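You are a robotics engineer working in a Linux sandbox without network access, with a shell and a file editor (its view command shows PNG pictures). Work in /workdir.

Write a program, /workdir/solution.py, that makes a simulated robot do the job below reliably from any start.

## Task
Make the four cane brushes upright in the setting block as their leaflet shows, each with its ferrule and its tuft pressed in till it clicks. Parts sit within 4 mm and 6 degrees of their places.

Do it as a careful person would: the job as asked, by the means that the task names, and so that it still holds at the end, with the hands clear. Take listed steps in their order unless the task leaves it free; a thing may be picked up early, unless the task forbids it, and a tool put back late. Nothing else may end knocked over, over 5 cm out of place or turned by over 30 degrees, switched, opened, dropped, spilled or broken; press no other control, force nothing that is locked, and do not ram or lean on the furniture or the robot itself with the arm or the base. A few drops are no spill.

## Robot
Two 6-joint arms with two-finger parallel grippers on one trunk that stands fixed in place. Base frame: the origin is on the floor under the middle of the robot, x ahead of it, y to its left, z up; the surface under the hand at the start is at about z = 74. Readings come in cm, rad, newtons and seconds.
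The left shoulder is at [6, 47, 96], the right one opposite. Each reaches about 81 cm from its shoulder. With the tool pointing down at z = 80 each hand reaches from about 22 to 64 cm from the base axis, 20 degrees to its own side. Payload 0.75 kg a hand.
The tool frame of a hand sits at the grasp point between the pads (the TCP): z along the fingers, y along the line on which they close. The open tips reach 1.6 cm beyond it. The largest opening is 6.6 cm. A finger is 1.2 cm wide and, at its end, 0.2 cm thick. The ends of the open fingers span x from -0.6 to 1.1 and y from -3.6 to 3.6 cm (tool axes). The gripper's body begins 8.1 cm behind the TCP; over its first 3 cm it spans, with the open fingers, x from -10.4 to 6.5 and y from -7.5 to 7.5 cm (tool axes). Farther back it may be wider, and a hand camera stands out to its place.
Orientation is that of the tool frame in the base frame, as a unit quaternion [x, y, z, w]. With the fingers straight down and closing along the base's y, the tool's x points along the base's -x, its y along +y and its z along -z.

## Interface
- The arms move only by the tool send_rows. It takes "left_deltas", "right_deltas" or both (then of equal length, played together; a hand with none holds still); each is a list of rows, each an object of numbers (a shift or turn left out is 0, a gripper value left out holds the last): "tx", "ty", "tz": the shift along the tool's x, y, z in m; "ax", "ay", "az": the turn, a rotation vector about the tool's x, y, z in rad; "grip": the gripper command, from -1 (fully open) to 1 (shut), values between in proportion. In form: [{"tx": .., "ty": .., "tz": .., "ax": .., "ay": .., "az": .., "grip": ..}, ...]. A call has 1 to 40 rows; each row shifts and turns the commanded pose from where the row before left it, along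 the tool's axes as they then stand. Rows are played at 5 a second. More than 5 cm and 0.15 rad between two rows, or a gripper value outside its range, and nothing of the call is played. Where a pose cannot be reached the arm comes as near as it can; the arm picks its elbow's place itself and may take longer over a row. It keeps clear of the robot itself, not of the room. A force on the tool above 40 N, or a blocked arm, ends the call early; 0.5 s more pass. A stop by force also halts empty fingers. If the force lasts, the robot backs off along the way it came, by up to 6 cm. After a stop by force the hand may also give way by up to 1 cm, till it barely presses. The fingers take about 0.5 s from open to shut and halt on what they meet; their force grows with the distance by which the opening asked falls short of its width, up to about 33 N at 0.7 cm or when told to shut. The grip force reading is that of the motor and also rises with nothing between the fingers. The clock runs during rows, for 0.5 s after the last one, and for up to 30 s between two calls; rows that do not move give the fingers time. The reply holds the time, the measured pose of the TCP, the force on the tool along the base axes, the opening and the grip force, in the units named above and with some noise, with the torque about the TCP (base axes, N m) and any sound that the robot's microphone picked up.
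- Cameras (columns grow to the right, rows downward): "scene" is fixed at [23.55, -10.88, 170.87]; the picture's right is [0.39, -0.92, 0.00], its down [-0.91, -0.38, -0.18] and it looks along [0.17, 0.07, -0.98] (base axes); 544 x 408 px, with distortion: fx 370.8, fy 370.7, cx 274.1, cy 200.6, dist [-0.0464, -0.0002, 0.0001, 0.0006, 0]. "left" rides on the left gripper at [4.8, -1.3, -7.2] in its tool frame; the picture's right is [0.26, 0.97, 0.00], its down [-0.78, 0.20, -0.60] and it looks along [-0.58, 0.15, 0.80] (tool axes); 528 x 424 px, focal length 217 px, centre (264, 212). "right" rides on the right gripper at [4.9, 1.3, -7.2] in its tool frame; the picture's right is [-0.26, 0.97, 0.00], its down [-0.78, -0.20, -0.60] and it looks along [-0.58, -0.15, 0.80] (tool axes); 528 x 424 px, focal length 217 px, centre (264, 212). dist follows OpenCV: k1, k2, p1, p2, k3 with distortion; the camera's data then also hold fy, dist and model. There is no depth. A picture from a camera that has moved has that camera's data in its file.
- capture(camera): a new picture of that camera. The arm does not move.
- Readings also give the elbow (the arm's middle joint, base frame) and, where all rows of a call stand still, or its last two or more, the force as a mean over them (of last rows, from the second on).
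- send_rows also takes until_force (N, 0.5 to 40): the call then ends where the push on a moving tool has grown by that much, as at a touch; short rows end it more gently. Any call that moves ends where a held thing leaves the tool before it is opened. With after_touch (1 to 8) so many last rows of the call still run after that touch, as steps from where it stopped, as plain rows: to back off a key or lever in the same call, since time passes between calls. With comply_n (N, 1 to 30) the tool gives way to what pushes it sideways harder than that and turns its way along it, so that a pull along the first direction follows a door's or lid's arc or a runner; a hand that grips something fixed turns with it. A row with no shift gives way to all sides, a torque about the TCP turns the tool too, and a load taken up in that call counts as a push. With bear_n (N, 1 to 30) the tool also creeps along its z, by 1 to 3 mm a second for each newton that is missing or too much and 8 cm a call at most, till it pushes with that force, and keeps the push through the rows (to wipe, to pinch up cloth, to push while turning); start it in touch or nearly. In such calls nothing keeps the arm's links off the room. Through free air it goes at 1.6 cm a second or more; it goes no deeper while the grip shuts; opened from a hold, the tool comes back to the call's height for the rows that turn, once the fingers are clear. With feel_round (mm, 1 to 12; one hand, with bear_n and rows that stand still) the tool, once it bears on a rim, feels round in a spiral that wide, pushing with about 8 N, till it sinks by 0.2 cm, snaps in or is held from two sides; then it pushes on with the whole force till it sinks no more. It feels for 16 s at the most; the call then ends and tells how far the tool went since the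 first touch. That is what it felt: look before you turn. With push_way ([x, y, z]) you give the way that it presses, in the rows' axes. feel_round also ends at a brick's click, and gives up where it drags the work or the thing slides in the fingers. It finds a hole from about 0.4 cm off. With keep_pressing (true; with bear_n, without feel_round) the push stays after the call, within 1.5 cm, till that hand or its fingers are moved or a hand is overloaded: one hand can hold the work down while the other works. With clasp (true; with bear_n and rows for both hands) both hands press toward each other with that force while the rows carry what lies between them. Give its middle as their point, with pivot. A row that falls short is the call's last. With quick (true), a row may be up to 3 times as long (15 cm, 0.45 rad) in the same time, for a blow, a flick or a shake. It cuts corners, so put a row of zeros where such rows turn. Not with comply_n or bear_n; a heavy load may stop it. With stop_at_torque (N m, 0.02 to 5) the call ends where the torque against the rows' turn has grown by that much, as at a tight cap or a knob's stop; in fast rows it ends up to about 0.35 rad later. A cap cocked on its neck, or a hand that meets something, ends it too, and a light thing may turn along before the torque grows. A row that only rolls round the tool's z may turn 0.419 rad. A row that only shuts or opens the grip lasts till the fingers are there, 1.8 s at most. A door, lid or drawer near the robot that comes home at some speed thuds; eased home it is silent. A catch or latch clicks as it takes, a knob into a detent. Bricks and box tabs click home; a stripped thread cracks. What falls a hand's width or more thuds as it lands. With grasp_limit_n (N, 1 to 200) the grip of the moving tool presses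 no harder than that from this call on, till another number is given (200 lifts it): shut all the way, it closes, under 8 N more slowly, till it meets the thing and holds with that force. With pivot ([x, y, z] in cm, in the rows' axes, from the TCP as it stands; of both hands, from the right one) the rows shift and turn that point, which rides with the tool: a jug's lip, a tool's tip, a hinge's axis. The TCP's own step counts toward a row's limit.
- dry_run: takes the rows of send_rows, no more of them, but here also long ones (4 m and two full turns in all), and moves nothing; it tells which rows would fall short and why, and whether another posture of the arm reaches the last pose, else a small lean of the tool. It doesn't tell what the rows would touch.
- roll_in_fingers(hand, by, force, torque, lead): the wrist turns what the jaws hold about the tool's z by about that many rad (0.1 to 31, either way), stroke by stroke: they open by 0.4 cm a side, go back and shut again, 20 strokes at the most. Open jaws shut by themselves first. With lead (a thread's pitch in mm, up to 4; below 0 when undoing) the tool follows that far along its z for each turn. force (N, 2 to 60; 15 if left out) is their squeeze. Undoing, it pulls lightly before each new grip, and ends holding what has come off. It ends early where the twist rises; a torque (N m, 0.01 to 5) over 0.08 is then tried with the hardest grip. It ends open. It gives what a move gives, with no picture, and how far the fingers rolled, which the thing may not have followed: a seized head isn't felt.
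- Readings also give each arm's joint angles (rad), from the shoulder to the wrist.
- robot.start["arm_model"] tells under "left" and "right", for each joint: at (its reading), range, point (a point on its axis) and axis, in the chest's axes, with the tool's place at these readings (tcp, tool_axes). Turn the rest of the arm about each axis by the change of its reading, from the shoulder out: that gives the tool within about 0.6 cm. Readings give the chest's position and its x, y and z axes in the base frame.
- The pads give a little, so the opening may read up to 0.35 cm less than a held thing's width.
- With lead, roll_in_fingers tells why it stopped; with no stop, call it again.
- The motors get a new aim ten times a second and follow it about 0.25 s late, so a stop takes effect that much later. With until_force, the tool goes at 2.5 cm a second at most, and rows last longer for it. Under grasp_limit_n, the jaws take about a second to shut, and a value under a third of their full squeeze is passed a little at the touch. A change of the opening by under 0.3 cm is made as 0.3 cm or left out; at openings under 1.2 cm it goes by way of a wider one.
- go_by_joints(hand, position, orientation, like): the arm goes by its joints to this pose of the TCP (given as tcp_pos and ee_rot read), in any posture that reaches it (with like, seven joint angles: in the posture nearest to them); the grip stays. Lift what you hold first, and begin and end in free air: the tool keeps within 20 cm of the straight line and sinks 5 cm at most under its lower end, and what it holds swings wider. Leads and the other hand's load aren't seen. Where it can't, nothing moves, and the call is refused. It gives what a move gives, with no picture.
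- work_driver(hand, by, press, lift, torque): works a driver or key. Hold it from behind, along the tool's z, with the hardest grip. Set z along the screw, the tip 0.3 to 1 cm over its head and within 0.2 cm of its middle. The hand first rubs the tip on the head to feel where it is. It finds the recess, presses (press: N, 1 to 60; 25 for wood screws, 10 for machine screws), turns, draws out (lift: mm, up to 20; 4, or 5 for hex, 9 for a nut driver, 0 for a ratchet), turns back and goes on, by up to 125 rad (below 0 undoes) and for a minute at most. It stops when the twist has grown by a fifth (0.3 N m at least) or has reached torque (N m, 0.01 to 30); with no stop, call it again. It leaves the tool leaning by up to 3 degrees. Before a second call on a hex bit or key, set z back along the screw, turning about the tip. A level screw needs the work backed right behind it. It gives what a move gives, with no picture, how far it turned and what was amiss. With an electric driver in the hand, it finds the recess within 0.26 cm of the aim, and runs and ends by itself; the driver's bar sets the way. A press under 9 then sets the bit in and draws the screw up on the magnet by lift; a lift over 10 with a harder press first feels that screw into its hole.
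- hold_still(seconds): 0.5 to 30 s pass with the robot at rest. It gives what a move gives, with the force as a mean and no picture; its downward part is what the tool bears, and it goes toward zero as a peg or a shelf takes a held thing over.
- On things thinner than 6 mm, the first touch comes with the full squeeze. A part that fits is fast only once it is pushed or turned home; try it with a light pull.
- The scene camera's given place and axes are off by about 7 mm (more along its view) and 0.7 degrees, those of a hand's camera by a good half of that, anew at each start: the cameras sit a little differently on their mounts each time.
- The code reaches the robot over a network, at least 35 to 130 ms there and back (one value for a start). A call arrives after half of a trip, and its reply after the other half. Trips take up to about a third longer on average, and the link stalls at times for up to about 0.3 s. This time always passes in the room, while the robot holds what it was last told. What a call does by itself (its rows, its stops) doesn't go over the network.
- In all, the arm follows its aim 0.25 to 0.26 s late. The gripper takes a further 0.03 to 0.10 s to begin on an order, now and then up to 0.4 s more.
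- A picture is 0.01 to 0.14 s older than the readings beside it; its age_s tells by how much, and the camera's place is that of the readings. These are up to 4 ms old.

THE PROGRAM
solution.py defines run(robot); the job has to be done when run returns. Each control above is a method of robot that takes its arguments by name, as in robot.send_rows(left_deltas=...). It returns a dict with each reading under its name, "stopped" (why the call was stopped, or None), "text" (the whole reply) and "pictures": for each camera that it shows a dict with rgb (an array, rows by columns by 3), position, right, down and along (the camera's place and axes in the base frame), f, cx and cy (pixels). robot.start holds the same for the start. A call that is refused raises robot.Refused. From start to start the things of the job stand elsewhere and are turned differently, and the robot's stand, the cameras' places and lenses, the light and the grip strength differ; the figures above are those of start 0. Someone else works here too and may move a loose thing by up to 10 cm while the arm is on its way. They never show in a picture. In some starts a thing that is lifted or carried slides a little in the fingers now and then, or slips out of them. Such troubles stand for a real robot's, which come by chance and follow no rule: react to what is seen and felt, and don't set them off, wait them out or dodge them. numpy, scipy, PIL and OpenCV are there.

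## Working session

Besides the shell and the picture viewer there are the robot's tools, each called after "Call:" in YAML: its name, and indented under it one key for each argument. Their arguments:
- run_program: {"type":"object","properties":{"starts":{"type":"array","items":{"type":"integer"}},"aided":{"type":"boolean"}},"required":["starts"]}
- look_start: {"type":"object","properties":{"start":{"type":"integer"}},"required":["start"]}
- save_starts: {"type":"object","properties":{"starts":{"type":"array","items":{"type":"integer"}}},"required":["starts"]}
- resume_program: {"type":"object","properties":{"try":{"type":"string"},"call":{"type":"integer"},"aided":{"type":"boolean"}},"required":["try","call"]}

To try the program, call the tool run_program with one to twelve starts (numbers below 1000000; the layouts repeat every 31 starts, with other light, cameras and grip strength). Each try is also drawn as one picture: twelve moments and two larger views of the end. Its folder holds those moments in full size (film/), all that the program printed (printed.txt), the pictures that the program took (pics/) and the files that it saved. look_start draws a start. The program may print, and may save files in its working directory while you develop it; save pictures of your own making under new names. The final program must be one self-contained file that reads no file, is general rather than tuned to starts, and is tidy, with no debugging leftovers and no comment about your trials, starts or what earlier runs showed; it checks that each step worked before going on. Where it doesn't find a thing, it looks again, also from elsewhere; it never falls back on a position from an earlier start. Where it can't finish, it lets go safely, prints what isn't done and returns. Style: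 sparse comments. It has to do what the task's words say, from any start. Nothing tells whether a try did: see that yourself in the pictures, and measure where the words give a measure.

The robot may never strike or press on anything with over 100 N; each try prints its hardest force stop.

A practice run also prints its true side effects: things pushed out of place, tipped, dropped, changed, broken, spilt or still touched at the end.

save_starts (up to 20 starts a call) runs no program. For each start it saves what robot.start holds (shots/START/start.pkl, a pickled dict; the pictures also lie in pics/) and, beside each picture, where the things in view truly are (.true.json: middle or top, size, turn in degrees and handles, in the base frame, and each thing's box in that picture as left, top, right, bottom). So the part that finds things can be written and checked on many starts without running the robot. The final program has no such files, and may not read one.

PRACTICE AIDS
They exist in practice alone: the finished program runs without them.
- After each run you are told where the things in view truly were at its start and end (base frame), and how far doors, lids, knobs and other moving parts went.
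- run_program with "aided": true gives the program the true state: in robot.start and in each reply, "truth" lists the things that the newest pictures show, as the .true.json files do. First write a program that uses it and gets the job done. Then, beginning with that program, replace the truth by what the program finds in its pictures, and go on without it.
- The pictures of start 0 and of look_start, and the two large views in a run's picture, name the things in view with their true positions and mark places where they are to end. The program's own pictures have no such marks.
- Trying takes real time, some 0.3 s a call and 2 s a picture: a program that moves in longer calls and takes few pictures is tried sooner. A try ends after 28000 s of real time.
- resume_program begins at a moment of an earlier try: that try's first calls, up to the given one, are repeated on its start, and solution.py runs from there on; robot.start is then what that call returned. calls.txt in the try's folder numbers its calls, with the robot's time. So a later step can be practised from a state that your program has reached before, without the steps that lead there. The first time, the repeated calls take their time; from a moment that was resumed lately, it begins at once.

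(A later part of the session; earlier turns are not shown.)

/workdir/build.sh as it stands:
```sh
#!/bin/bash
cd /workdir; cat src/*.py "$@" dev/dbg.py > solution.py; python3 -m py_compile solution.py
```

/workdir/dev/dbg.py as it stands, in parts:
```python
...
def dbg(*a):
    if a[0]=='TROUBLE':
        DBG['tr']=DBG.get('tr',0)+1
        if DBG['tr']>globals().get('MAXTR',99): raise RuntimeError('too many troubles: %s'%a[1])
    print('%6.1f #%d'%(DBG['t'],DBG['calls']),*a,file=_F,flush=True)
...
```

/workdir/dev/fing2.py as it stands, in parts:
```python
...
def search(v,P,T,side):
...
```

```bash
cd /workdir; echo "MAXTR=14" > dev/guard.py; ./build.sh dev/guard.py; cp -r src old/src_032
```

```text
(no output)
```

Call:
run_program:
  starts: [52,59,49,56,12,29,15,20]
  aided: true

```text
start 52: the program ran to its end; ended at 1548 s after 975 calls; force stops 0; side effects: none; picture: runs/032_start52/film.png
truly, at the start (base frame, cm): red-bound cane middle [48.3, 13.4, 75.5], turned -154.0 degrees; copper ferrule middle [42.9, -8.1, 74.9], turned -98.0 degrees; blue-bound cane middle [40.0, 9.5, 75.5], turned -154.0 degrees; copper ferrule middle [53.0, -11.8, 74.9], turned -86.0 degrees; black-bound cane middle [52.5, 15.3, 75.5], turned -154.0 degrees; copper ferrule middle [50.4, -20.7, 74.9], turned -68.0 degrees; white-bound cane middle [44.2, 11.4, 75.5], turned -154.0 degrees; copper ferrule middle [44.6, -12.2, 74.9], turned -93.0 degrees; flax tuft middle [66.3, -27.8, 79.0], turned -77.0 degrees; iris leaf tuft middle [56.2, -30.2, 79.0], turned -77.0 degrees; pine needle tuft middle [71.3, -26.6, 79.0], turned -77.0 degrees; coconut fibre tuft middle [61.2, -29.0, 79.0], turned -77.0 degrees; cane rest middle [46.1,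 12.3, 74.6], turned -65.0 degrees; black thumb nut middle [45.2, -46.1, 74.8], turned -90.0 degrees; tuft holder middle [63.8, -28.4, 75.1], turned -77.0 degrees; black thumb nut middle [50.8, -46.1, 74.8], turned -90.0 degrees
truly, at the end (base frame, cm): red-bound cane middle [60.7, 1.0, 79.7], turned -136.0 degrees; copper ferrule middle [60.7, 1.1, 83.9], turned -81.0 degrees; blue-bound cane middle [60.7, -5.0, 79.7], turned -102.0 degrees; copper ferrule middle [60.7, -16.9, 83.9], turned -73.0 degrees; black-bound cane middle [60.7, -10.9, 79.7], turned -99.0 degrees; copper ferrule middle [60.7, -10.9, 83.9], turned -60.0 degrees; white-bound cane middle [60.7, -17.0, 79.7], turned -119.0 degrees; copper ferrule middle [60.8, -4.9, 83.9], turned -94.0 degrees; flax tuft middle [60.7, 1.0, 87.7], turned -118.0 degrees; iris leaf tuft middle [60.7, -5.0, 87.7], turned -71.0 degrees; pine needle tuft middle [60.7, -10.9, 87.7], turned -117.0 degrees; coconut fibre tuft middle [60.7, -17.0, 87.7], turned -75.0 degrees; black thumb nut middle [45.2, -46.1, 74.8], turned -90.0 degrees; black thumb nut middle [50.8, -46.1, 74.8], turned -90.0 degrees; black thumb nut middle [45.2, -51.5, 74.8], turned -90.0 degrees; black thumb nut middle [50.8, -51.5, 74.8], turned -90.0 degrees
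All four brushes are made.

start 59: the program ran to its end; ended at 1630 s after 1013 calls; force stops 0; side effects: none; picture: runs/032_start59/film.png
truly, at the start (base frame, cm): red-bound cane middle [48.5, 12.2, 75.5], turned -162.0 degrees; copper ferrule middle [60.0, 10.8, 74.9], turned -58.0 degrees; blue-bound cane middle [39.8, 9.5, 75.5], turned -162.0 degrees; copper ferrule middle [52.4, -4.7, 74.9], turned -101.0 degrees; black-bound cane middle [52.9, 13.6, 75.5], turned -162.0 degrees; copper ferrule middle [53.9, -20.7, 74.9], turned -128.0 degrees; white-bound cane middle [44.1, 10.9, 75.5], turned -162.0 degrees; copper ferrule middle [56.8, -25.2, 74.9], turned -90.0 degrees; flax tuft middle [61.5, -36.5, 79.0], turned -120.0 degrees; iris leaf tuft middle [52.5, -31.2, 79.0], turned -120.0 degrees; pine needle tuft middle [66.0, -39.1, 79.0], turned -120.0 degrees; coconut fibre tuft middle [57.0, -33.8, 79.0], turned -120.0 degrees; cane rest middle [46.1, 11.5, 74.6], turned -73.0 degrees
truly, at the end (base frame, cm): red-bound cane middle [60.7, 1.0, 79.7], turned -116.0 degrees; copper ferrule middle [60.7, -17.0, 83.9], turned -77.0 degrees; blue-bound cane middle [60.7, -5.0, 79.7], turned -144.0 degrees; copper ferrule middle [60.8, 1.0, 83.9], turned -78.0 degrees; black-bound cane middle [60.7, -11.0, 79.7], turned -76.0 degrees; copper ferrule middle [60.8, -5.0, 83.9], turned -113.0 degrees; white-bound cane middle [60.7, -17.0, 79.7], turned -55.0 degrees; copper ferrule middle [60.7, -11.0, 83.9], turned -69.0 degrees; flax tuft middle [60.7, 1.0, 87.7], turned -136.0 degrees; iris leaf tuft middle [60.7, -5.0, 87.7], turned -97.0 degrees; pine needle tuft middle [60.7, -11.0, 87.7], turned -98.0 degrees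; coconut fibre tuft middle [60.7, -17.0, 87.7], turned -81.0 degrees; black thumb nut middle [45.2, -46.1, 74.8], turned -90.0 degrees; black thumb nut middle [50.8, -46.1, 74.8], turned -90.0 degrees; black thumb nut middle [45.2, -51.5, 74.8], turned -90.0 degrees; tuft holder middle [58.6, -35.1, 75.1], turned -121.0 degrees
Trouble with the white brush: the ferrule had to be moved first.
All four brushes are made.

start 49: the program ran to its end; ended at 1742 s after 1078 calls; force stops 0; side effects: none; picture: runs/032_start49/film.png
truly, at the start (base frame, cm): red-bound cane middle [60.2, 15.6, 75.5], turned -176.0 degrees; copper ferrule middle [47.7, 7.1, 74.9], turned -125.0 degrees; blue-bound cane middle [51.0, 15.1, 75.5], turned -176.0 degrees; copper ferrule middle [44.4, -13.9, 74.9], turned -97.0 degrees; black-bound cane middle [64.8, 15.8, 75.5], turned -176.0 degrees; copper ferrule middle [53.7, -3.6, 74.9], turned -95.0 degrees; white-bound cane middle [55.6, 15.4, 75.5], turned -176.0 degrees; copper ferrule middle [49.0, -19.7, 74.9], turned -100.0 degrees; flax tuft middle [52.3, -32.0, 79.0], turned -112.0 degrees; iris leaf tuft middle [42.6, -28.1, 79.0], turned -112.0 degrees; pine needle tuft middle [57.1, -34.0, 79.0], turned -112.0 degrees; coconut fibre tuft middle [47.5, -30.0, 79.0], turned -112.0 degrees; tuft holder middle [49.9, -31.0, 75.1], turned -112.0 degrees; cane rest middle [57.7, 15.5, 74.6], turned -87.0 degrees; black thumb nut middle [45.2, -46.1, 74.8], turned -90.0 degrees; black thumb nut middle [50.8, -46.1, 74.8], turned -90.0 degrees
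truly, at the end (base frame, cm): red-bound cane middle [60.7, 1.0, 79.7], turned -46.0 degrees; copper ferrule middle [60.7, -5.0, 83.9], turned -137.0 degrees; blue-bound cane middle [60.7, -5.0, 79.7], turned -101.0 degrees; copper ferrule middle [60.7, 1.0, 83.9], turned -89.0 degrees; black-bound cane middle [64.7, 15.6, 75.6], turned -176.0 degrees; copper ferrule middle [53.7, -3.6, 74.9], turned -95.0 degrees; white-bound cane middle [60.7, -17.0, 79.7], turned -101.0 degrees; copper ferrule middle [60.7, -17.0, 83.9], turned -65.0 degrees; flax tuft middle [60.7, 1.0, 87.7], turned -88.0 degrees; iris leaf tuft middle [60.7, -5.0, 87.7], turned 23.0 degrees; pine needle tuft middle [56.8, -33.9, 79.0], turned -112.0 degrees; coconut fibre tuft middle [60.7, -17.0, 87.7], turned -119.0 degrees; tuft holder middle [49.6, -31.0, 75.1], turned -112.0 degrees; black thumb nut middle [45.2, -46.1, 74.8], turned -90.0 degrees; black thumb nut middle [50.8, -46.1, 74.8], turned -90.0 degrees; black thumb nut middle [45.2, -51.5, 74.8], turned -90.0 degrees
Trouble with the black brush: no hand gets at the black cane.
Trouble with the black brush: no hand gets at the black cane.
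Trouble with the black brush: no hand gets at the black cane.
Trouble with the black brush: no hand gets at the black cane.
Trouble with the black brush: no hand gets at the black cane.
Trouble with the black brush: no hand gets at the black cane.
Trouble with the black brush: no hand gets at the black cane.
Trouble with the black brush: no hand gets at the black cane.
Trouble with the black brush: no hand gets at the black cane.
Trouble with the blue brush: the iris tuft is not where it was.
Trouble with the blue brush: the iris tuft is not where it was.
The iris tuft is not on the blue brush.
Trouble with the blue brush: the iris tuft had to be moved first.
Not done: the cane of the black brush, the ferrule of the black brush, the tuft of the black brush.

start 56: the program ran to its end; ended at 1657 s after 1031 calls; force stops 0; side effects: none; picture: runs/032_start56/film.png
truly, at the start (base frame, cm): red-bound cane middle [55.3, 14.9, 75.5], turned 162.0 degrees; copper ferrule middle [49.3, 3.7, 74.9], turned -77.0 degrees; blue-bound cane middle [46.6, 17.8, 75.5], turned 162.0 degrees; copper ferrule middle [48.5, -4.8, 74.9], turned -69.0 degrees; black-bound cane middle [59.7, 13.5, 75.5], turned 162.0 degrees; copper ferrule middle [49.4, -21.1, 74.9], turned -64.0 degrees; white-bound cane middle [51.0, 16.4, 75.5], turned 162.0 degrees; copper ferrule middle [47.2, -16.4, 74.9], turned -58.0 degrees; flax tuft middle [52.3, -31.9, 79.0], turned -63.0 degrees; iris leaf tuft middle [43.1, -36.7, 79.0], turned -63.0 degrees; pine needle tuft middle [57.0, -29.6, 79.0], turned -63.0 degrees; coconut fibre tuft middle [47.7, -34.3, 79.0], turned -63.0 degrees; tuft holder middle [50.0, -33.1, 75.1], turned -63.0 degrees; black thumb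 nut middle [45.2, -46.1, 74.8], turned -90.0 degrees; cane rest middle [53.0, 15.7, 74.6], turned -108.0 degrees; black thumb nut middle [50.8, -46.1, 74.8], turned -90.0 degrees
truly, at the end (base frame, cm): red-bound cane middle [60.7, 1.1, 79.7], turned -170.0 degrees; copper ferrule middle [60.7, -11.0, 83.9], turned -93.0 degrees; blue-bound cane middle [60.7, -4.9, 79.7], turned -153.0 degrees; copper ferrule middle [60.7, -4.9, 83.9], turned -80.0 degrees; black-bound cane middle [60.7, -11.0, 79.7], turned -125.0 degrees; copper ferrule middle [60.7, -16.9, 83.9], turned -77.0 degrees; white-bound cane middle [60.7, -16.9, 79.7], turned -57.0 degrees; copper ferrule middle [60.7, 1.1, 83.9], turned -51.0 degrees; flax tuft middle [60.7, 1.1, 87.7], turned -28.0 degrees; iris leaf tuft middle [60.7, -4.9, 87.7], turned -96.0 degrees; pine needle tuft middle [60.7, -11.0, 87.7], turned -109.0 degrees; coconut fibre tuft middle [60.7, -16.9, 87.7], turned -109.0 degrees; tuft holder middle [49.5, -33.0, 75.1], turned -64.0 degrees; black thumb nut middle [45.2, -46.1, 74.8], turned -90.0 degrees; black thumb nut middle [50.8, -46.1, 74.8], turned -90.0 degrees; black thumb nut middle [45.2, -51.5, 74.8], turned -90.0 degrees
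Trouble with the black brush: the black cane had to be moved first.
All four brushes are made.

start 12: the program ran to its end; ended at 1601 s after 966 calls; force stops 0; side effects: none; picture: runs/032_start12/film.png
truly, at the start (base frame, cm): red-bound cane middle [56.0, 16.5, 75.5], turned -153.0 degrees; blue-bound cane middle [47.7, 12.4, 75.5], turned -153.0 degrees; copper ferrule middle [46.9, -4.6, 74.9], turned -61.0 degrees; black-bound cane middle [60.1, 18.6, 75.5], turned -153.0 degrees; copper ferrule middle [46.4, -12.2, 74.9], turned -103.0 degrees; white-bound cane middle [51.9, 14.5, 75.5], turned -153.0 degrees; copper ferrule middle [49.5, -17.8, 74.9], turned -97.0 degrees; flax tuft middle [54.8, -27.2, 79.0], turned -77.0 degrees; iris leaf tuft middle [44.7, -29.6, 79.0], turned -77.0 degrees; pine needle tuft middle [59.9, -26.0, 79.0], turned -77.0 degrees; coconut fibre tuft middle [49.8, -28.4, 79.0], turned -77.0 degrees; cane rest middle [53.7, 15.4, 74.6], turned -63.0 degrees; tuft holder middle [52.3, -27.8, 75.1], turned -77.0 degrees; black thumb nut middle [45.2, -46.1, 74.8], turned -90.0 degrees
truly, at the end (base frame, cm): red-bound cane middle [60.7, 1.0, 79.7], turned -130.0 degrees; copper ferrule middle [60.8, -5.0, 83.9], turned -128.0 degrees; blue-bound cane middle [60.7, -5.0, 79.7], turned -146.0 degrees; copper ferrule middle [60.6, -11.0, 83.9], turned -87.0 degrees; black-bound cane middle [60.7, -11.0, 79.7], turned -88.0 degrees; copper ferrule middle [60.7, 1.0, 83.9], turned -100.0 degrees; white-bound cane middle [60.7, -17.0, 79.7], turned -82.0 degrees; copper ferrule middle [60.7, -17.0, 83.9], turned -96.0 degrees; flax tuft middle [60.7, 1.0, 87.7], turned -123.0 degrees; iris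 leaf tuft middle [60.7, -5.0, 87.7], turned -76.0 degrees; pine needle tuft middle [60.7, -11.0, 87.7], turned -133.0 degrees; coconut fibre tuft middle [60.7, -17.0, 87.7], turned -24.0 degrees; black thumb nut middle [45.2, -46.1, 74.8], turned -90.0 degrees; tuft holder middle [51.9, -28.0, 75.1], turned -77.0 degrees; black thumb nut middle [50.8, -46.1, 74.8], turned -90.0 degrees; black thumb nut middle [45.2, -51.5, 74.8], turned -90.0 degrees
Trouble with the white brush: the right arm fell short.
All four brushes are made.

start 29: the program ran to its end; ended at 1762 s after 1058 calls; force stops 0; side effects: none; picture: runs/032_start29/film.png
truly, at the start (base frame, cm): red-bound cane middle [54.5, 13.8, 75.5], turned 180.0 degrees; copper ferrule middle [42.0, -1.9, 74.9], turned -128.0 degrees; blue-bound cane middle [45.3, 14.0, 75.5], turned 180.0 degrees; copper ferrule middle [52.3, 3.2, 74.9], turned -84.0 degrees; black-bound cane middle [59.1, 13.8, 75.5], turned 180.0 degrees; copper ferrule middle [50.3, -11.9, 74.9], turned -59.0 degrees; white-bound cane middle [49.9, 13.9, 75.5], turned 180.0 degrees; copper ferrule middle [50.4, -5.4, 74.9], turned -80.0 degrees; flax tuft middle [55.1, -32.6, 79.0], turned -63.0 degrees; iris leaf tuft middle [45.8, -37.2, 79.0], turned -63.0 degrees; pine needle tuft middle [59.7, -30.3, 79.0], turned -63.0 degrees; coconut fibre tuft middle [50.4, -34.9, 79.0], turned -63.0 degrees; tuft holder middle [52.7, -33.8, 75.1], turned -63.0 degrees; cane rest middle [52.0, 13.9, 74.6], turned -91.0 degrees
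truly, at the end (base frame, cm): red-bound cane middle [60.7, 1.0, 79.7], turned -77.0 degrees; copper ferrule middle [60.8, 1.0, 83.9], turned -119.0 degrees; blue-bound cane middle [60.7, -5.0, 79.7], turned -144.0 degrees; copper ferrule middle [60.7, -16.9, 83.9], turned -107.0 degrees; black-bound cane middle [60.7, -11.0, 79.7], turned -99.0 degrees; copper ferrule middle [60.7, -5.0, 83.9], turned -62.0 degrees; white-bound cane middle [60.7, -17.0, 79.7], turned -124.0 degrees; copper ferrule middle [60.7, -11.0, 83.9], turned -87.0 degrees; flax tuft middle [60.7, 1.0, 87.7], turned -3.0 degrees; iris leaf tuft middle [60.7, -5.0, 87.7], turned -79.0 degrees; pine needle tuft middle [60.7, -11.0, 87.7], turned -30.0 degrees; coconut fibre tuft middle [60.7, -17.0, 87.7], turned -100.0 degrees; black thumb nut middle [45.2, -46.1, 74.8], turned -90.0 degrees; tuft holder middle [52.3, -34.3, 75.1], turned -64.0 degrees; black thumb nut middle [50.8, -46.1, 74.8], turned -90.0 degrees; black thumb nut middle [45.2, -51.5, 74.8], turned -90.0 degrees
Trouble with the blue brush: the blue cane is not where it was.
Trouble with the blue brush: the blue cane is not where it was.
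Trouble with the blue brush: the blue cane is not where it was.
Trouble with the black brush: the right arm fell short.
All four brushes are made.

start 15: the program ran to its end; ended at 1713 s after 1072 calls; force stops 0; side effects: none; picture: runs/032_start15/film.png
truly, at the start (base frame, cm): red-bound cane middle [52.3, 11.3, 75.5], turned 145.0 degrees; copper ferrule middle [51.9, -0.1, 74.9], turned -65.0 degrees; blue-bound cane middle [44.8, 16.7, 75.5], turned 145.0 degrees; copper ferrule middle [43.5, -6.0, 74.9], turned -73.0 degrees; black-bound cane middle [56.0, 8.6, 75.5], turned 145.0 degrees; copper ferrule middle [51.2, -4.4, 74.9], turned -76.0 degrees; white-bound cane middle [48.6, 14.0, 75.5], turned 145.0 degrees; copper ferrule middle [54.0, -18.9, 74.9], turned -56.0 degrees; flax tuft middle [55.6, -30.1, 79.0], turned -109.0 degrees; iris leaf tuft middle [45.8, -26.8, 79.0], turned -109.0 degrees; pine needle tuft middle [60.6, -31.8, 79.0], turned -109.0 degrees; coconut fibre tuft middle [50.7, -28.4, 79.0], turned -109.0 degrees; cane rest middle [50.3, 12.8, 74.6], turned -126.0 degrees; tuft holder middle [53.2, -29.3, 75.1], turned -109.0 degrees; black thumb nut middle [45.2, -46.1, 74.8], turned -90.0 degrees; black thumb nut middle [45.2, -51.5, 74.8], turned -90.0 degrees
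truly, at the end (base frame, cm): red-bound cane middle [60.7, 1.0, 79.7], turned -128.0 degrees; copper ferrule middle [60.7, -10.9, 83.9], turned -89.0 degrees; blue-bound cane middle [60.8, -5.0, 79.7], turned -122.0 degrees; copper ferrule middle [60.7, 1.1, 83.9], turned -80.0 degrees; black-bound cane middle [60.7, -11.0, 79.7], turned -98.0 degrees; copper ferrule middle [60.8, -4.9, 83.9], turned -92.0 degrees; white-bound cane middle [60.7, -17.0, 79.7], turned -86.0 degrees; copper ferrule middle [60.7, -17.0, 83.9], turned -92.0 degrees; flax tuft middle [60.7, 1.0, 87.7], turned -121.0 degrees; iris leaf tuft middle [60.8, -5.0, 87.7], turned -99.0 degrees; pine needle tuft middle [60.7, -11.0, 87.7], turned -101.0 degrees; coconut fibre tuft middle [60.7, -17.0, 87.7], turned -106.0 degrees; black thumb nut middle [45.2, -46.1, 74.8], turned -90.0 degrees; tuft holder middle [52.4, -29.1, 75.1], turned -109.0 degrees; black thumb nut middle [50.8, -46.1, 74.8], turned -90.0 degrees; black thumb nut middle [45.2, -51.5, 74.8], turned -90.0 degrees
Trouble with the black brush: the black cane had to be moved first.
Trouble with the white brush: no hand gets at the ferrule.
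Trouble with the white brush: no hand gets at the ferrule.
Trouble with the white brush: the ferrule is not where it was.
All four brushes are made.

start 20: the program ran to its end; ended at 1859 s after 1150 calls; force stops 5, the hardest at 42 N; side effects: none; picture: runs/032_start20/film.png
truly, at the start (base frame, cm): red-bound cane middle [52.0, 12.2, 75.5], turned -160.0 degrees; copper ferrule middle [47.5, -0.8, 74.9], turned -90.0 degrees; blue-bound cane middle [43.3, 9.2, 75.5], turned -160.0 degrees; copper ferrule middle [48.3, -6.3, 74.9], turned -94.0 degrees; black-bound cane middle [56.4, 13.7, 75.5], turned -160.0 degrees; copper ferrule middle [50.3, -12.5, 74.9], turned -78.0 degrees; white-bound cane middle [47.7, 10.7, 75.5], turned -160.0 degrees; copper ferrule middle [42.8, -16.5, 74.9], turned -119.0 degrees; flax tuft middle [49.6, -28.5, 79.0], turned -123.0 degrees; iris leaf tuft middle [40.8, -22.8, 79.0], turned -123.0 degrees; pine needle tuft middle [53.9, -31.3, 79.0], turned -123.0 degrees; coconut fibre tuft middle [45.2, -25.7, 79.0], turned -123.0 degrees; tuft holder middle [47.4, -27.1, 75.1], turned -123.0 degrees; cane rest middle [49.6, 11.4, 74.6], turned -71.0 degrees; black thumb nut middle [45.2, -46.1, 74.8], turned -90.0 degrees; black thumb nut middle [50.8, -46.1, 74.8], turned -90.0 degrees
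truly, at the end (base frame, cm): red-bound cane middle [60.7, 1.0, 79.7], turned -143.0 degrees; copper ferrule middle [60.7, -4.9, 83.9], turned -98.0 degrees; blue-bound cane middle [60.7, -5.0, 79.7], turned -97.0 degrees; copper ferrule middle [60.8, -11.0, 83.9], turned -109.0 degrees; black-bound cane middle [60.7, -11.0, 79.7], turned -58.0 degrees; copper ferrule middle [60.7, -16.9, 83.9], turned 11.0 degrees; white-bound cane middle [60.7, -17.0, 79.7], turned -124.0 degrees; copper ferrule middle [60.7, 1.0, 83.9], turned -46.0 degrees; flax tuft middle [60.7, 1.0, 87.7], turned -121.0 degrees; iris leaf tuft middle [60.7, -5.0, 87.7], turned -128.0 degrees; pine needle tuft middle [60.7, -11.0, 87.7], turned -108.0 degrees; coconut fibre tuft middle [60.7, -17.0, 87.7], turned 48.0 degrees; tuft holder middle [47.1, -26.5, 75.1], turned -123.0 degrees; black thumb nut middle [45.2, -46.1, 74.8], turned -90.0 degrees; black thumb nut middle [50.8, -46.1, 74.8], turned -90.0 degrees; black thumb nut middle [45.2, -51.5, 74.8], turned -90.0 degrees
Trouble with the white brush: the left arm stopped in row 8 (left hand): the held thing left the tool; the commanded pose is now the measured one.
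Trouble with the white brush: the right arm stopped in row 3 (right hand): the force on the tool passed its limit at 41 N (the readings are from after the stop); the commanded pose is now the measured one.
Trouble with the white brush: the coconut tuft is not where it was.
Trouble with the white brush: the right arm stopped in row 7 (right hand): the force on the tool passed its limit at 41 N (the readings are from after the stop); the commanded pose is now the measured one.
Trouble with the white brush: the right arm stopped in row 8 (right hand): the force on the tool passed its limit at 40 N (the readings are from after the stop); the commanded pose is now the measured one.
Trouble with the white brush: the right arm stopped in row 7 (right hand): the force on the tool passed its limit at 40 N (the readings are from after the stop); the commanded pose is now the measured one.
Trouble with the white brush: the right arm stopped in row 6 (right hand): the force on the tool passed its limit at 42 N (the readings are from after the stop); the commanded pose is now the measured one.
All four brushes are made.
```

```bash
cd /workdir; cat > dev/stat.py <<'E'
import sys,re,glob,collections,numpy as np
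np.set_printoptions(precision=2,suppress=True,linewidth=200)
ins=collections.defaultdict(list); ex=collections.defaultdict(list); chk=[]; sl=collections.defaultdict(list)
for d in sorted(glob.glob('/workdir/runs/%s_start*'%sys.argv[1])):
    out=d.split('_')[-1]+':'; t0=None; shape=None
    for l in open(d+'/dbg.txt'):
        w=l.split()
        if len(w)<3: continue
        if w[2]=='=====': out+=' %s'%w[3][0]; shape=w[3]
        elif w[2]=='ENTRY': D=float(re.search(r' D (\S+)',l)[1]); out+=('p' if ' P [' in l else '+') if D>.45 else '-'
        elif w[2]=='TROUBLE': out+='!'
        elif w[2]=='PRESSED': out+='' if (w[3]=='True')==(shape=='tuft') else '?'
        elif w[2]=='INSPECT': ins[w[3]].append([float(w[4]),float(re.search(r'\[(.*?)\]',l)[1].split()[2])])
        elif w[2]=='examined': s=re.search(r'\[(.*?)\]',l)[1].split(); ex[w[3] if w[3]=='ferrule' else w[3]+w[4]].append(max(map(float,s),default=0))
        elif w[2]=='CHECK' and '[' in l: chk.append(np.hypot(*map(float,re.search(r'\[(.*?)\]',l)[1].split()[:2])))
        elif 'heard' in l and 'snap' not in l: out+='('+l.split('heard:')[1].strip(" ']\n")[:12]+')'
    print(out)
for k,v in ins.items(): v=np.array(v); print(k,'presence',np.sort(v[:,0])[:5],'dz',np.sort(v[:,1])[[0,1,-4,-3,-2,-1]])
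print({k:np.sort(v)[:3].tolist() for k,v in ex.items()}); print('check',np.sort(chk)[-6:])
E
python3 dev/stat.py 032; cat > dev/ctx.sh <<'E'
#!/bin/bash
# ctx.sh RUN PATTERN BEFORE AFTER [nth]
grep -v "  block\| cone " /workdir/runs/$1/dbg.txt | awk -v p="$2" -v b=$3 -v a=$4 -v n=${5:-1} '{L[NR]=$0} $0~p{c++; if(c==n)h=NR} END{for(i=h-b;i<=h+a;i++)print L[i]}' | sed -E 's/ +/ /g' | cut -c1-${W:-190}
E
chmod +x dev/ctx.sh; dev/ctx.sh 032_start49 TROUBLE 4 0; dev/ctx.sh 032_start56 TROUBLE 12 3
```

```text
start12: c+ cp c+ c+ f+ f+ f-+ f+! t+ t+ t+ t+
start15: cp c+ c!+ c+ f+ f+ f+ f!!!+ t+ t+ t+ t+
start20: cp c-+ c+ c!+ f+ f+ f+ f-+ t+ t!!!!!!+ t+ t+
start29: c+ c!!!+ c+ c+ f+ f+ f+ f+ t+ t+ t+ t!+
start49: cp c+ c!!!!!!!!! c+ f+ f+ f+ t+???!!!+ t+ t+
start52: c+ c+ c+ c+ f+ f+ f+ f+ t+ t+ t+? t+
start56: c+ c+ c!+ c+ f+ f-+ f+ f+ t+ t+ t+? t+
start59: c+ c+ c+ c+ f+ f+ f+ f!+ t+ t+ t+ t+
cane presence [0.39 0.4  0.4  0.41 0.42] dz [-0.07 -0.05  0.04  0.04  0.05  0.08]
ferrule presence [0.68 0.73 0.76 0.76 0.77] dz [-0.2  -0.11 -0.    0.01  0.01  0.02]
tuft presence [0.12 0.31 0.39 0.42 0.42] dz [-0.27 -0.25  0.08  0.21  0.46  0.65]
{'redcane': [0.74, 0.76, 0.78], 'bluecane': [0.61, 0.75, 0.75], 'blackcane': [0.66, 0.66, 0.66], 'whitecane': [0.6, 0.63, 0.73], 'ferrule': [0.64, 0.69, 0.69], 'iristuft': [0.0, 0.62, 0.69], 'coconuttuft': [0.57, 0.6, 0.66], 'flaxtuft': [0.73, 0.74, 0.75], 'pinetuft': [0.76, 0.8, 0.8]}
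check [0.16 0.17 0.19 0.2  0.21 0.22]
 370.0 #212 take left black cane inf False
 370.0 #212 take right black cane inf False
 370.0 #212 take left black cane inf False
 370.0 #212 take right black cane inf False
 370.0 #212 TROUBLE no hand gets at the black cane
 333.8 #197 PRESSED False 2.30 <[60.8, -4.9, 79.7] -155 2> <[60.8, -4.9, 79.7] -155 2>
 354.8 #209 INSPECT cane 0.58 sup 0.41 [-0.06 -0.05 -0.02] 0.7 <[60.7, -5.0, 79.7] -155 0>
 354.8 #209 ===== cane black
 371.6 #217 examined black cane [0.69] [60.05 18.79 75.23]/[ -8.2 -81.8 0.8] [60.13 18.7 75.23]/[-18. -71.9 1.6] <[59.4, 13.6, 75.6] 163 90>
 371.6 #217 take left black cane inf False
 371.6 #217 take right black cane inf False
 371.6 #217 take left black cane 5.9 (90, -25, array([ 0.6 , 1.12, 0.72, -0.03, 1.06, -1.3 ]))
 380.8 #221 part black cane sup 0.62 n 53 [0.49 0.78] [ 0.6 -0.2 0.1 0.1 0.1 -1.3] [60.13 18.77 75.08]/[-17.8 -72.2 1.3] <[59.4, 13.6, 75.6] 163 90>
 385.1 #225 part black cane sup 0.36 n 66 [0.33 0.97] [ 1.6 -0.5 0.2 -0.4 -0.7 1.9] [59.91 18.43 75.62]/[-17.6 -72.4 0.7] <[59.4, 13.6, 75.6] 163 90>
 388.6 #228 part black cane sup 0.36 n 100 [0.27 0.86] [ 2.3 -0.7 0.2 -0.4 -0.6 1.4] [59.94 18.47 75.6 ]/[-17.6 -72.4 0.3] <[59.4, 13.6, 75.6] 163 90>
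 392.2 #230 gap 1.76 [0.02 0.14 7.11]
 395.0 #232 held black cane 2 0.58 [0.53 0.78] [7.73 0.08 1.22] s 7.31 [60.16 18.67 79.37]/[-18.2 -71.8 0.8] <[59.4, 13.6, 79.7] 162 90>
 414.1 #242 TROUBLE the black cane had to be moved first
 441.8 #254 examined black cane [0.78] [40.9 -5.48 75. ]/[-90. -0. -0.] [41.26 -5.07 74.94]/[-88.4 1.6 0.4] <[37.0, -5.3, 75.0] -92 90>
 441.8 #254 take left black cane 3.7 (75, -18, array([ 1.07, 1.05, 0.87, -0.19, 1.03, -2.02]))
 456.3 #260 part black cane sup 0.65 n 72 [0.74 1. ] [-0. 0. -0.3 -0.1 0.1 -1. ] [41.2 -5.12 74.79]/[-87.6 2.3 0.4] <[37.0, -5.3, 75.0] -92 90>
```

```bash
cd /workdir && wc -l src/*.py && cat src/a_geom.py src/c_arm.py
```

```text
   95 src/a_geom.py
  388 src/b_vision.py
  286 src/c_arm.py
   81 src/d_find.py
  179 src/e_plan.py
  571 src/f_job.py
 1600 total
import contextlib
import copy
import functools
import itertools

import cv2
import numpy as np
from scipy.optimize import nnls
from scipy.spatial import cKDTree
from scipy.spatial.transform import Rotation

# Lengths are in cm. Poses are 4 x 4 matrices. A part's axis points from its foot to its top.
UP = np.array([0.0, 0.0, 1.0])
TABLE = 74.0
BLOCK_TOP = TABLE + 2.8
HOLES = (9.0, 3.0, -3.0, -9.0)
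TUFT_FOR = {"red": "flax", "blue": "iris", "black": "pine", "white": "coconut"}


class Trouble(Exception):
    """A step did not work out."""


class NoWay(Trouble):
    """A move cannot be planned; nothing has moved."""


def unit(v):
    v = np.asarray(v, float)
    return v / (np.linalg.norm(v, axis=-1, keepdims=True) + 1e-12)


def norm(v):
    return float(np.linalg.norm(v))


def rot(v):
    return cv2.Rodrigues(np.asarray(v, float))[0]


def rotvec(R):
    return Rotation.from_matrix(R[:3, :3]).as_rotvec()


def pose(R=None, p=(0, 0, 0)):
    T = np.eye(4)
    if R is not None:
        T[:3, :3] = R
    T[:3, 3] = p
    return T


def inv(T):
    return pose(T[:3, :3].T, -T[:3, :3].T @ T[:3, 3])


def carry(T, points):
    return np.asarray(points, float) @ T[:3, :3].T + T[:3, 3]


def shifted(T, d):
    return pose(T[:3, :3], T[:3, 3] + d)


def heading(yaw):
    return np.array([np.cos(np.radians(yaw)), np.sin(np.radians(yaw)), 0.0])


def bearing(v):
    return float(np.degrees(np.arctan2(v[1], v[0])))


def pointing(yaw, pitch):
    """Tool axes with level jaws, the fingers tipped by pitch from straight down toward yaw."""
    return rot(UP * np.radians(yaw)) @ rot([0, -np.radians(pitch), 0]) @ np.diag([-1.0, 1.0, -1.0])


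def turn_onto(a, b):
    n = np.cross(a, b)
    return rot(unit(n) * np.arctan2(norm(n), a @ b))


def upright(foot, axis=UP):
    return pose(turn_onto(UP, unit(axis)), foot)


def lean(T):
    return float(np.degrees(np.arccos(np.clip(T[2, 2], -1, 1))))


def placing(R, point, at):
    """The tool pose with axes R that has this point of the tool at the given place."""
    return pose(R, at - R @ point)


# ---------------------------------------------------------------- arms

JOINTS = [0, 1, 3, 4, 5, 6]
ROW_KEYS = ("tx", "ty", "tz", "ax", "ay", "az")
WIDEST = 6.6
AT_EASE = np.array([0, 0, 0, 0, 1.0, 0])
STIFFNESS = np.array([105, 195, 255, 45, 45, 15.0]) * 100
# Joint offsets, sag of three joints, turn and shift of the tool, shift of the arm's foot.
ERROR_SPREAD = np.array([0.02, 0.012, 0.012, 0.04, 0.04, 0.04, 0.006, 0.008, 0.008,
                         0.006, 0.006, 0.006, 0.1, 0.1, 0.1, 1.2, 1.2, 0.15])


class Arm:
    """One arm, commanded in joint space, with a fitted model of where its fingers truly are."""

    def __init__(self, robot, side):
        self.robot, self.side = robot, side
        start = robot.start
        model = start["arm_model"][side]
        chest = np.array(start["chest position"], float)
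        self.zero = np.array(model["at"])[JOINTS]
        self.pivots = np.array(model["point"])[JOINTS] + chest
        self.axes = unit(np.array(model["axis"])[JOINTS])
        self.limits = np.array(model["range"])[JOINTS]
        self.tool = pose(Rotation.from_matrix(np.array(model["tool_axes"]).T).as_matrix(), model["tcp"] + chest)
        shoulder, elbow, wrist = self.pivots[[1, 2, 4]]
        self.links = norm(elbow - shoulder), norm(wrist - elbow), norm(self.tool[:3, 3] - wrist)
        self.stretched = self.zero[2] - np.arccos(unit(elbow - shoulder) @ unit(wrist - elbow))
        T, J = self.chain(np.zeros(6))
        self.senses = np.sign([J[5, 0], *(J[3:, 3:] * T[:3, [2, 1, 2]]).sum(0)])
        self.errors = np.zeros(len(ERROR_SPREAD))
        self.sightings = []
        self.astray, self.clicked = True, False
        self.read(start)
        self.command = self.q.copy()
        self.grip = 1 - 2 * min(self.gap / WIDEST, 1)
        self.given_mount = inv(self.chain(self.q)[0]) @ camera_pose(start["pictures"][side])
        self.mount = self.given_mount
        self.grey = np.full(3, 150.0)
        self.part = self.held = self.taken = None

    def chain(self, q):
        """The tool's pose by the readings, and its Jacobian (shifts, then turns)."""
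        R, t, pivots, axes = np.eye(3), np.zeros(3), np.empty((6, 3)), np.empty((6, 3))
        for i in range(6):
            pivots[i], axes[i] = R @ self.pivots[i] + t, R @ self.axes[i]
            R = R @ rot(self.axes[i] * (q[i] - self.zero[i]))
            t = pivots[i] - R @ self.pivots[i]
        T = pose(R, t) @ self.tool
        return T, np.vstack([np.cross(axes, T[:3, 3] - pivots).T, axes.T])

    def true(self, q, errors=None):
        e = self.errors if errors is None else errors
        bent = q + e[:6]
        bent[[1, 2, 4]] += e[6:9] * self.chain(q)[1][2, [1, 2, 4]] / [50, 40, 20]
        T, J = self.chain(bent)
        return shifted(T @ pose(rot(e[9:12]), e[12:15]), e[15:18]), J

    @property
    def T(self):
        return self.true(self.q)[0]

    @property
    def trail(self):
        """How far the tool stands above its command."""
        return self.chain(self.q)[0][2, 3] - self.chain(self.command)[0][2, 3]

    def radial(self, point):
        return bearing(np.asarray(point, float) - self.pivots[0])

    def unchain(self, T, near):
        """The inverse of chain with the elbow up and the wrist as it is in near, or None."""
        upper, fore, hand = self.links
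        v = carry(T, [0, 0, -hand]) - self.pivots[1]
        d = norm(v)
        if not 12 < d < upper + fore:
            return None
        bend = np.arccos((d * d - upper ** 2 - fore ** 2) / (2 * upper * fore))
        slope = np.arccos(v[2] / d) - np.arctan2(fore * np.sin(bend), upper + fore * np.cos(bend))
        arm = [self.senses[0] * np.arctan2(v[1], v[0]), slope - self.stretched, bend + self.stretched]
        R = self.chain(np.r_[arm, 0, 0, 0])[0][:3, :3].T @ T[:3, :3]
        options = []
        for side in (1, -1):
            roll = np.arctan2(side * R[1, 2], side * R[0, 2])
            tip = side * np.arccos(np.clip(R[2, 2], -1, 1))
            rest = (rot(UP * roll) @ rot([0, tip, 0])).T @ R
            options.append(np.r_[arm, self.senses[1:] * [roll, tip, np.arctan2(rest[1, 0], rest[0, 0])]])
        return min(options, key=lambda q: norm(q - near))

    def posture(self, T, near=AT_EASE):
        """Joint readings that put the fingers at T, or None."""
        plain = shifted(T @ inv(pose(rot(self.errors[9:12]), self.errors[12:15])), -self.errors[15:18])
        bent = self.unchain(plain, near)
        if bent is None:
            return None
        q = bent - self.errors[:6]
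        q[[1, 2, 4]] -= self.errors[6:9] * self.chain(q)[1][2, [1, 2, 4]] / [50, 40, 20]
        inside = (q > self.limits[:, 0] + 0.03).all() and (q < self.limits[:, 1] - 0.03).all()
        return q if inside and q[2] > self.stretched + 0.15 else None

    def reaching(self, T):
        """The posture for T whose wrist is neither far from the present one nor wound up."""
        for near in ((self.q + AT_EASE) / 2, AT_EASE):
            q = self.posture(T, near)
            if q is not None:
                return q
        raise NoWay(f"out of the {self.side} arm's reach")

    def refine(self, T, weights):
        at, J = self.chain(self.q)
        miss = np.r_[T[:3, 3] - at[:3, 3], rotvec(T @ inv(at))]
        W = np.repeat(weights, 3) ** -2.0
        self.q = self.q + np.linalg.solve(J.T @ (J * W[:, None]) + np.eye(6) / 0.001 ** 2, J.T @ (W * miss))

    def read(self, reply):
        self.reply = reply
        self.clicked |= "snap" in reply.get("text", "")
        self.q = np.array(reply[self.side + "_joint angles"], float)[JOINTS]
        self.gap = reply[self.side + "_finger_gap"]
        R = Rotation.from_quat(reply[self.side + "_ee_rot"]).as_matrix()
        self.refine(pose(R, reply[self.side + "_tcp_pos"]), (0.005, 0.001))

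    def look(self):
        picture = self.robot.capture(camera=self.side)["pictures"][self.side]
        self.refine(camera_pose(picture) @ inv(self.given_mount), (0.005, 0.0003))
        view = View(picture, self.T @ self.mount, self.grey)
        view.hide_fingers(self.T, self.gap)
        view.q = self.q.copy()
        return view

    def updated(self, views):
        for view in views:
            view.T = self.true(view.q)[0] @ self.mount
        return views

    def calibrate(self):
        """Finds how the camera shows the table's grey and, from the fingers in its picture, how it sits."""
        picture = self.robot.capture(camera=self.side)["pictures"][self.side]
        self.grey = np.median(picture["rgb"][20:150, 150:-150].reshape(-1, 3), 0)
        view, fingers, fits = View(picture, self.given_mount, self.grey), finger_edges(self.gap), []
        spread = [0.003] * 3 + [0.45, 0.3, 0.45]
        for darkest in (75, 110):
            silhouette = copy.copy(view)
            silhouette.image, silhouette.fields = np.maximum(view.image, darkest), {}
            rough = Fit([silhouette], fingers, np.eye(4), spread, about=self.given_mount, search=8, reaches=(4,))
            fits.append(Fit([view], fingers, rough.T, spread, about=self.given_mount, reaches=(3, 2, 2)))
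        fit = max(fits, key=lambda f: f.support)
        if fit.support > 0.7:
            self.mount = inv(fit.T) @ self.given_mount
        return fit.support > 0.7

    def learn(self, seen, landmark, information):
        """Refits the error model to one more sighting of a landmark; seen is its pose in the camera."""
        noise = np.linalg.inv(information + 1e-6 * np.eye(6)) + np.diag([0.0012] * 3 + [0.015] * 3) ** 2
        self.sightings = self.sightings[:5] + self.sightings[5:][-14:] + [
            (self.q.copy(), seen, landmark, np.linalg.cholesky(np.linalg.inv(noise)).T)]

        def misses(x):
            out = []
            for q, seen, landmark, scale in self.sightings:
                D = inv(landmark) @ self.true(q, x * ERROR_SPREAD)[0] @ self.mount @ seen
                out.append(scale @ np.r_[cv2.Rodrigues(D[:3, :3])[0].ravel(), D[:3, 3]])
            return np.array(out)
        x = self.errors / ERROR_SPREAD
        miss = misses(x)
        J = np.stack([(misses(x + d) - miss) / 1e-3 for d in 1e-3 * np.eye(len(x))], -1)
        step, weight = np.zeros(len(x)), np.ones(len(miss))
        for _ in range(4):
            H = np.einsum("k,kia,kib->ab", weight, J, J) + np.eye(len(x))
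            step = -np.linalg.solve(H, np.einsum("k,kia,ki->a", weight, J, miss) + x)
            weight = 1 / (1 + ((miss + J @ step) ** 2).sum(1) / 20)
        self.errors = (x + step) * ERROR_SPREAD

    # ---- motion

    def call(self, control, **arguments):
        try:
            self.read(control(**arguments))
        except self.robot.Refused as refusal:
            self.astray = True
            raise Trouble(f"the {self.side} arm refused: {refusal}") from None
        if self.reply["stopped"]:
            self.command = self.q.copy()
            raise Trouble(f"the {self.side} arm {self.reply['stopped']}")

    def anchor(self, T):
        """Goes to T by the robot's own planner, after which the commanded pose is known."""
        q = self.reaching(T)
        T = self.chain(q)[0]
        self.call(self.robot.go_by_joints, hand=self.side, position=T[:3, 3].tolist(), like=np.insert(q, 2, 0).tolist(),
                  orientation=Rotation.from_matrix(T[:3, :3]).as_quat().tolist())
        self.command, self.astray = q, False

    def play(self, commands, speed=1.0, rest=0):
        """Takes the joints' command through these values."""
        rows, last = [], self.command
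        at = self.chain(last)[0]
        for command in commands:
            J = self.chain((last + command) / 2)[1] @ (command - last)
            parts = max(norm(J[:3]) / 3, norm(J[3:]) / 0.11, np.abs(command - last).max() / 0.12) / speed
            for share in np.linspace(0, 1, int(parts) + 2)[1:]:
                to = self.chain(last + (command - last) * share)[0]
                step = inv(at) @ to
                rows.append(dict(zip(ROW_KEYS, np.r_[step[:3, 3] / 100, rotvec(step)].tolist()), grip=self.grip))
                at = to
            last = command
        rows += [{"grip": self.grip}] * rest
        self.command = np.array(last)
        for i in range(0, len(rows), 40):
            self.call(self.robot.send_rows, **{self.side + "_deltas": rows[i:i + 40]})
            if "out of reach" in self.reply["text"]:
                self.command, self.astray = self.q.copy(), True
                raise Trouble(f"the {self.side} arm fell short")
        if np.abs(self.command - self.q)[3:].max() > 0.5:
            same = self.unchain(at, self.q)
            self.command = self.q.copy() if same is None else same

    def lead(self, way, q):
        """How far the command has to lead each joint for it to move that way against its friction."""
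        load = abs(self.chain(q)[1][2, 1]) / 65
        low = np.array([-4.5, -38 * load, -18, -3, -10, -5]) / 1000
        high = np.array([4.5, -10 * load, 5, 3, 1, 5]) / 1000
        return (low + high) / 2 + (high - low) / 2 * np.clip(way / 0.002, -1, 1)

    def follow(self, path, speed=1.0, rest=0):
        """Passes through these joint readings in free air."""
        commands, last = [], self.q
        for q in path:
            commands.append(q + self.lead(q - last, q))
            last = q
        self.play(commands, speed, rest)

    def line(self, start, T, step=2.5):
        """Joint readings on the straight way from the readings start to the pose T, or None."""
        at, path = self.true(start)[0], [start]
        turn, shift = rotvec(inv(at) @ T), T[:3, 3] - at[:3, 3]
        for share in np.linspace(0, 1, int(max(norm(shift), 25 * norm(turn)) / step) + 2)[1:]:
            q = self.posture(pose(at[:3, :3] @ rot(turn * share), at[:3, 3] + shift * share), path[-1])
            if q is None or np.abs(q - path[-1]).max() > 0.7:
                return None
            path.append(q)
        return path[1:]

    def straight(self, T, speed=1.0, rest=0):
        path = self.line(self.q, T)
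        if path is None:
            raise NoWay(f"out of the {self.side} arm's reach")
        self.follow(path, speed, rest)

    def glide(self, shift, roll=0.0, speed=0.14, rest=1):
        """Shifts the command and rolls it about the tool's z."""
        at, path = self.chain(self.command)[0], [self.command]
        for share in np.linspace(0, 1, int(max(norm(shift) / 1.6, abs(roll) / 0.2)) + 2):
            path.append(self.unchain(shifted(at @ pose(rot(UP * roll * share)), shift * share), path[-1]))
            if path[-1] is None:
                raise NoWay(f"out of the {self.side} arm's reach")
        self.play(np.array(path[2:]) - path[1] + path[0], speed, rest)

    def descent(self, goal, keenness, outward=False):
        """A way down onto goal on which each big joint keeps turning one way against its friction.

        Gives the shift per cm of height, and as columns the shifts that those joints' progress makes.
        """
        q = self.reaching(goal)
        rates = np.linalg.inv(self.chain(q)[1])[:3, :3]
        falling = -rates[:, 2]
        senses = np.array([1, 1, -1 if outward or falling[2] < -0.004 else 1])
        wanted = senses * np.maximum(senses * falling, keenness * np.array([0.003, 0, 0.016]))
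        level = np.linalg.solve(rates[::2, :2], (wanted - falling)[::2])
        return np.r_[-level, 1], np.linalg.inv(senses[:, None] * rates)

    def creep(self, point, target, progress, roll=0.0):
        """One step of a point of the tool toward target in which no big joint turns back."""
        step = target - carry(self.T @ pose(rot(UP * roll)), point)
        self.glide(progress @ nnls(progress, step)[0], roll, 0.2 if roll else 0.14)

    def bearing_down(self, point):
        """What the joints' command needs on top for each newton with which a point of the tool is to push down."""
        at, J = self.true(self.q)
        return -(J[2] + np.cross(J[3:].T, at[:3, :3] @ point)[:, 2]) / STIFFNESS

    def jaws(self, gap):
        self.grip = float(np.clip(1 - 2 * gap / WIDEST, -1, 1))
        self.play([], rest=3)
```

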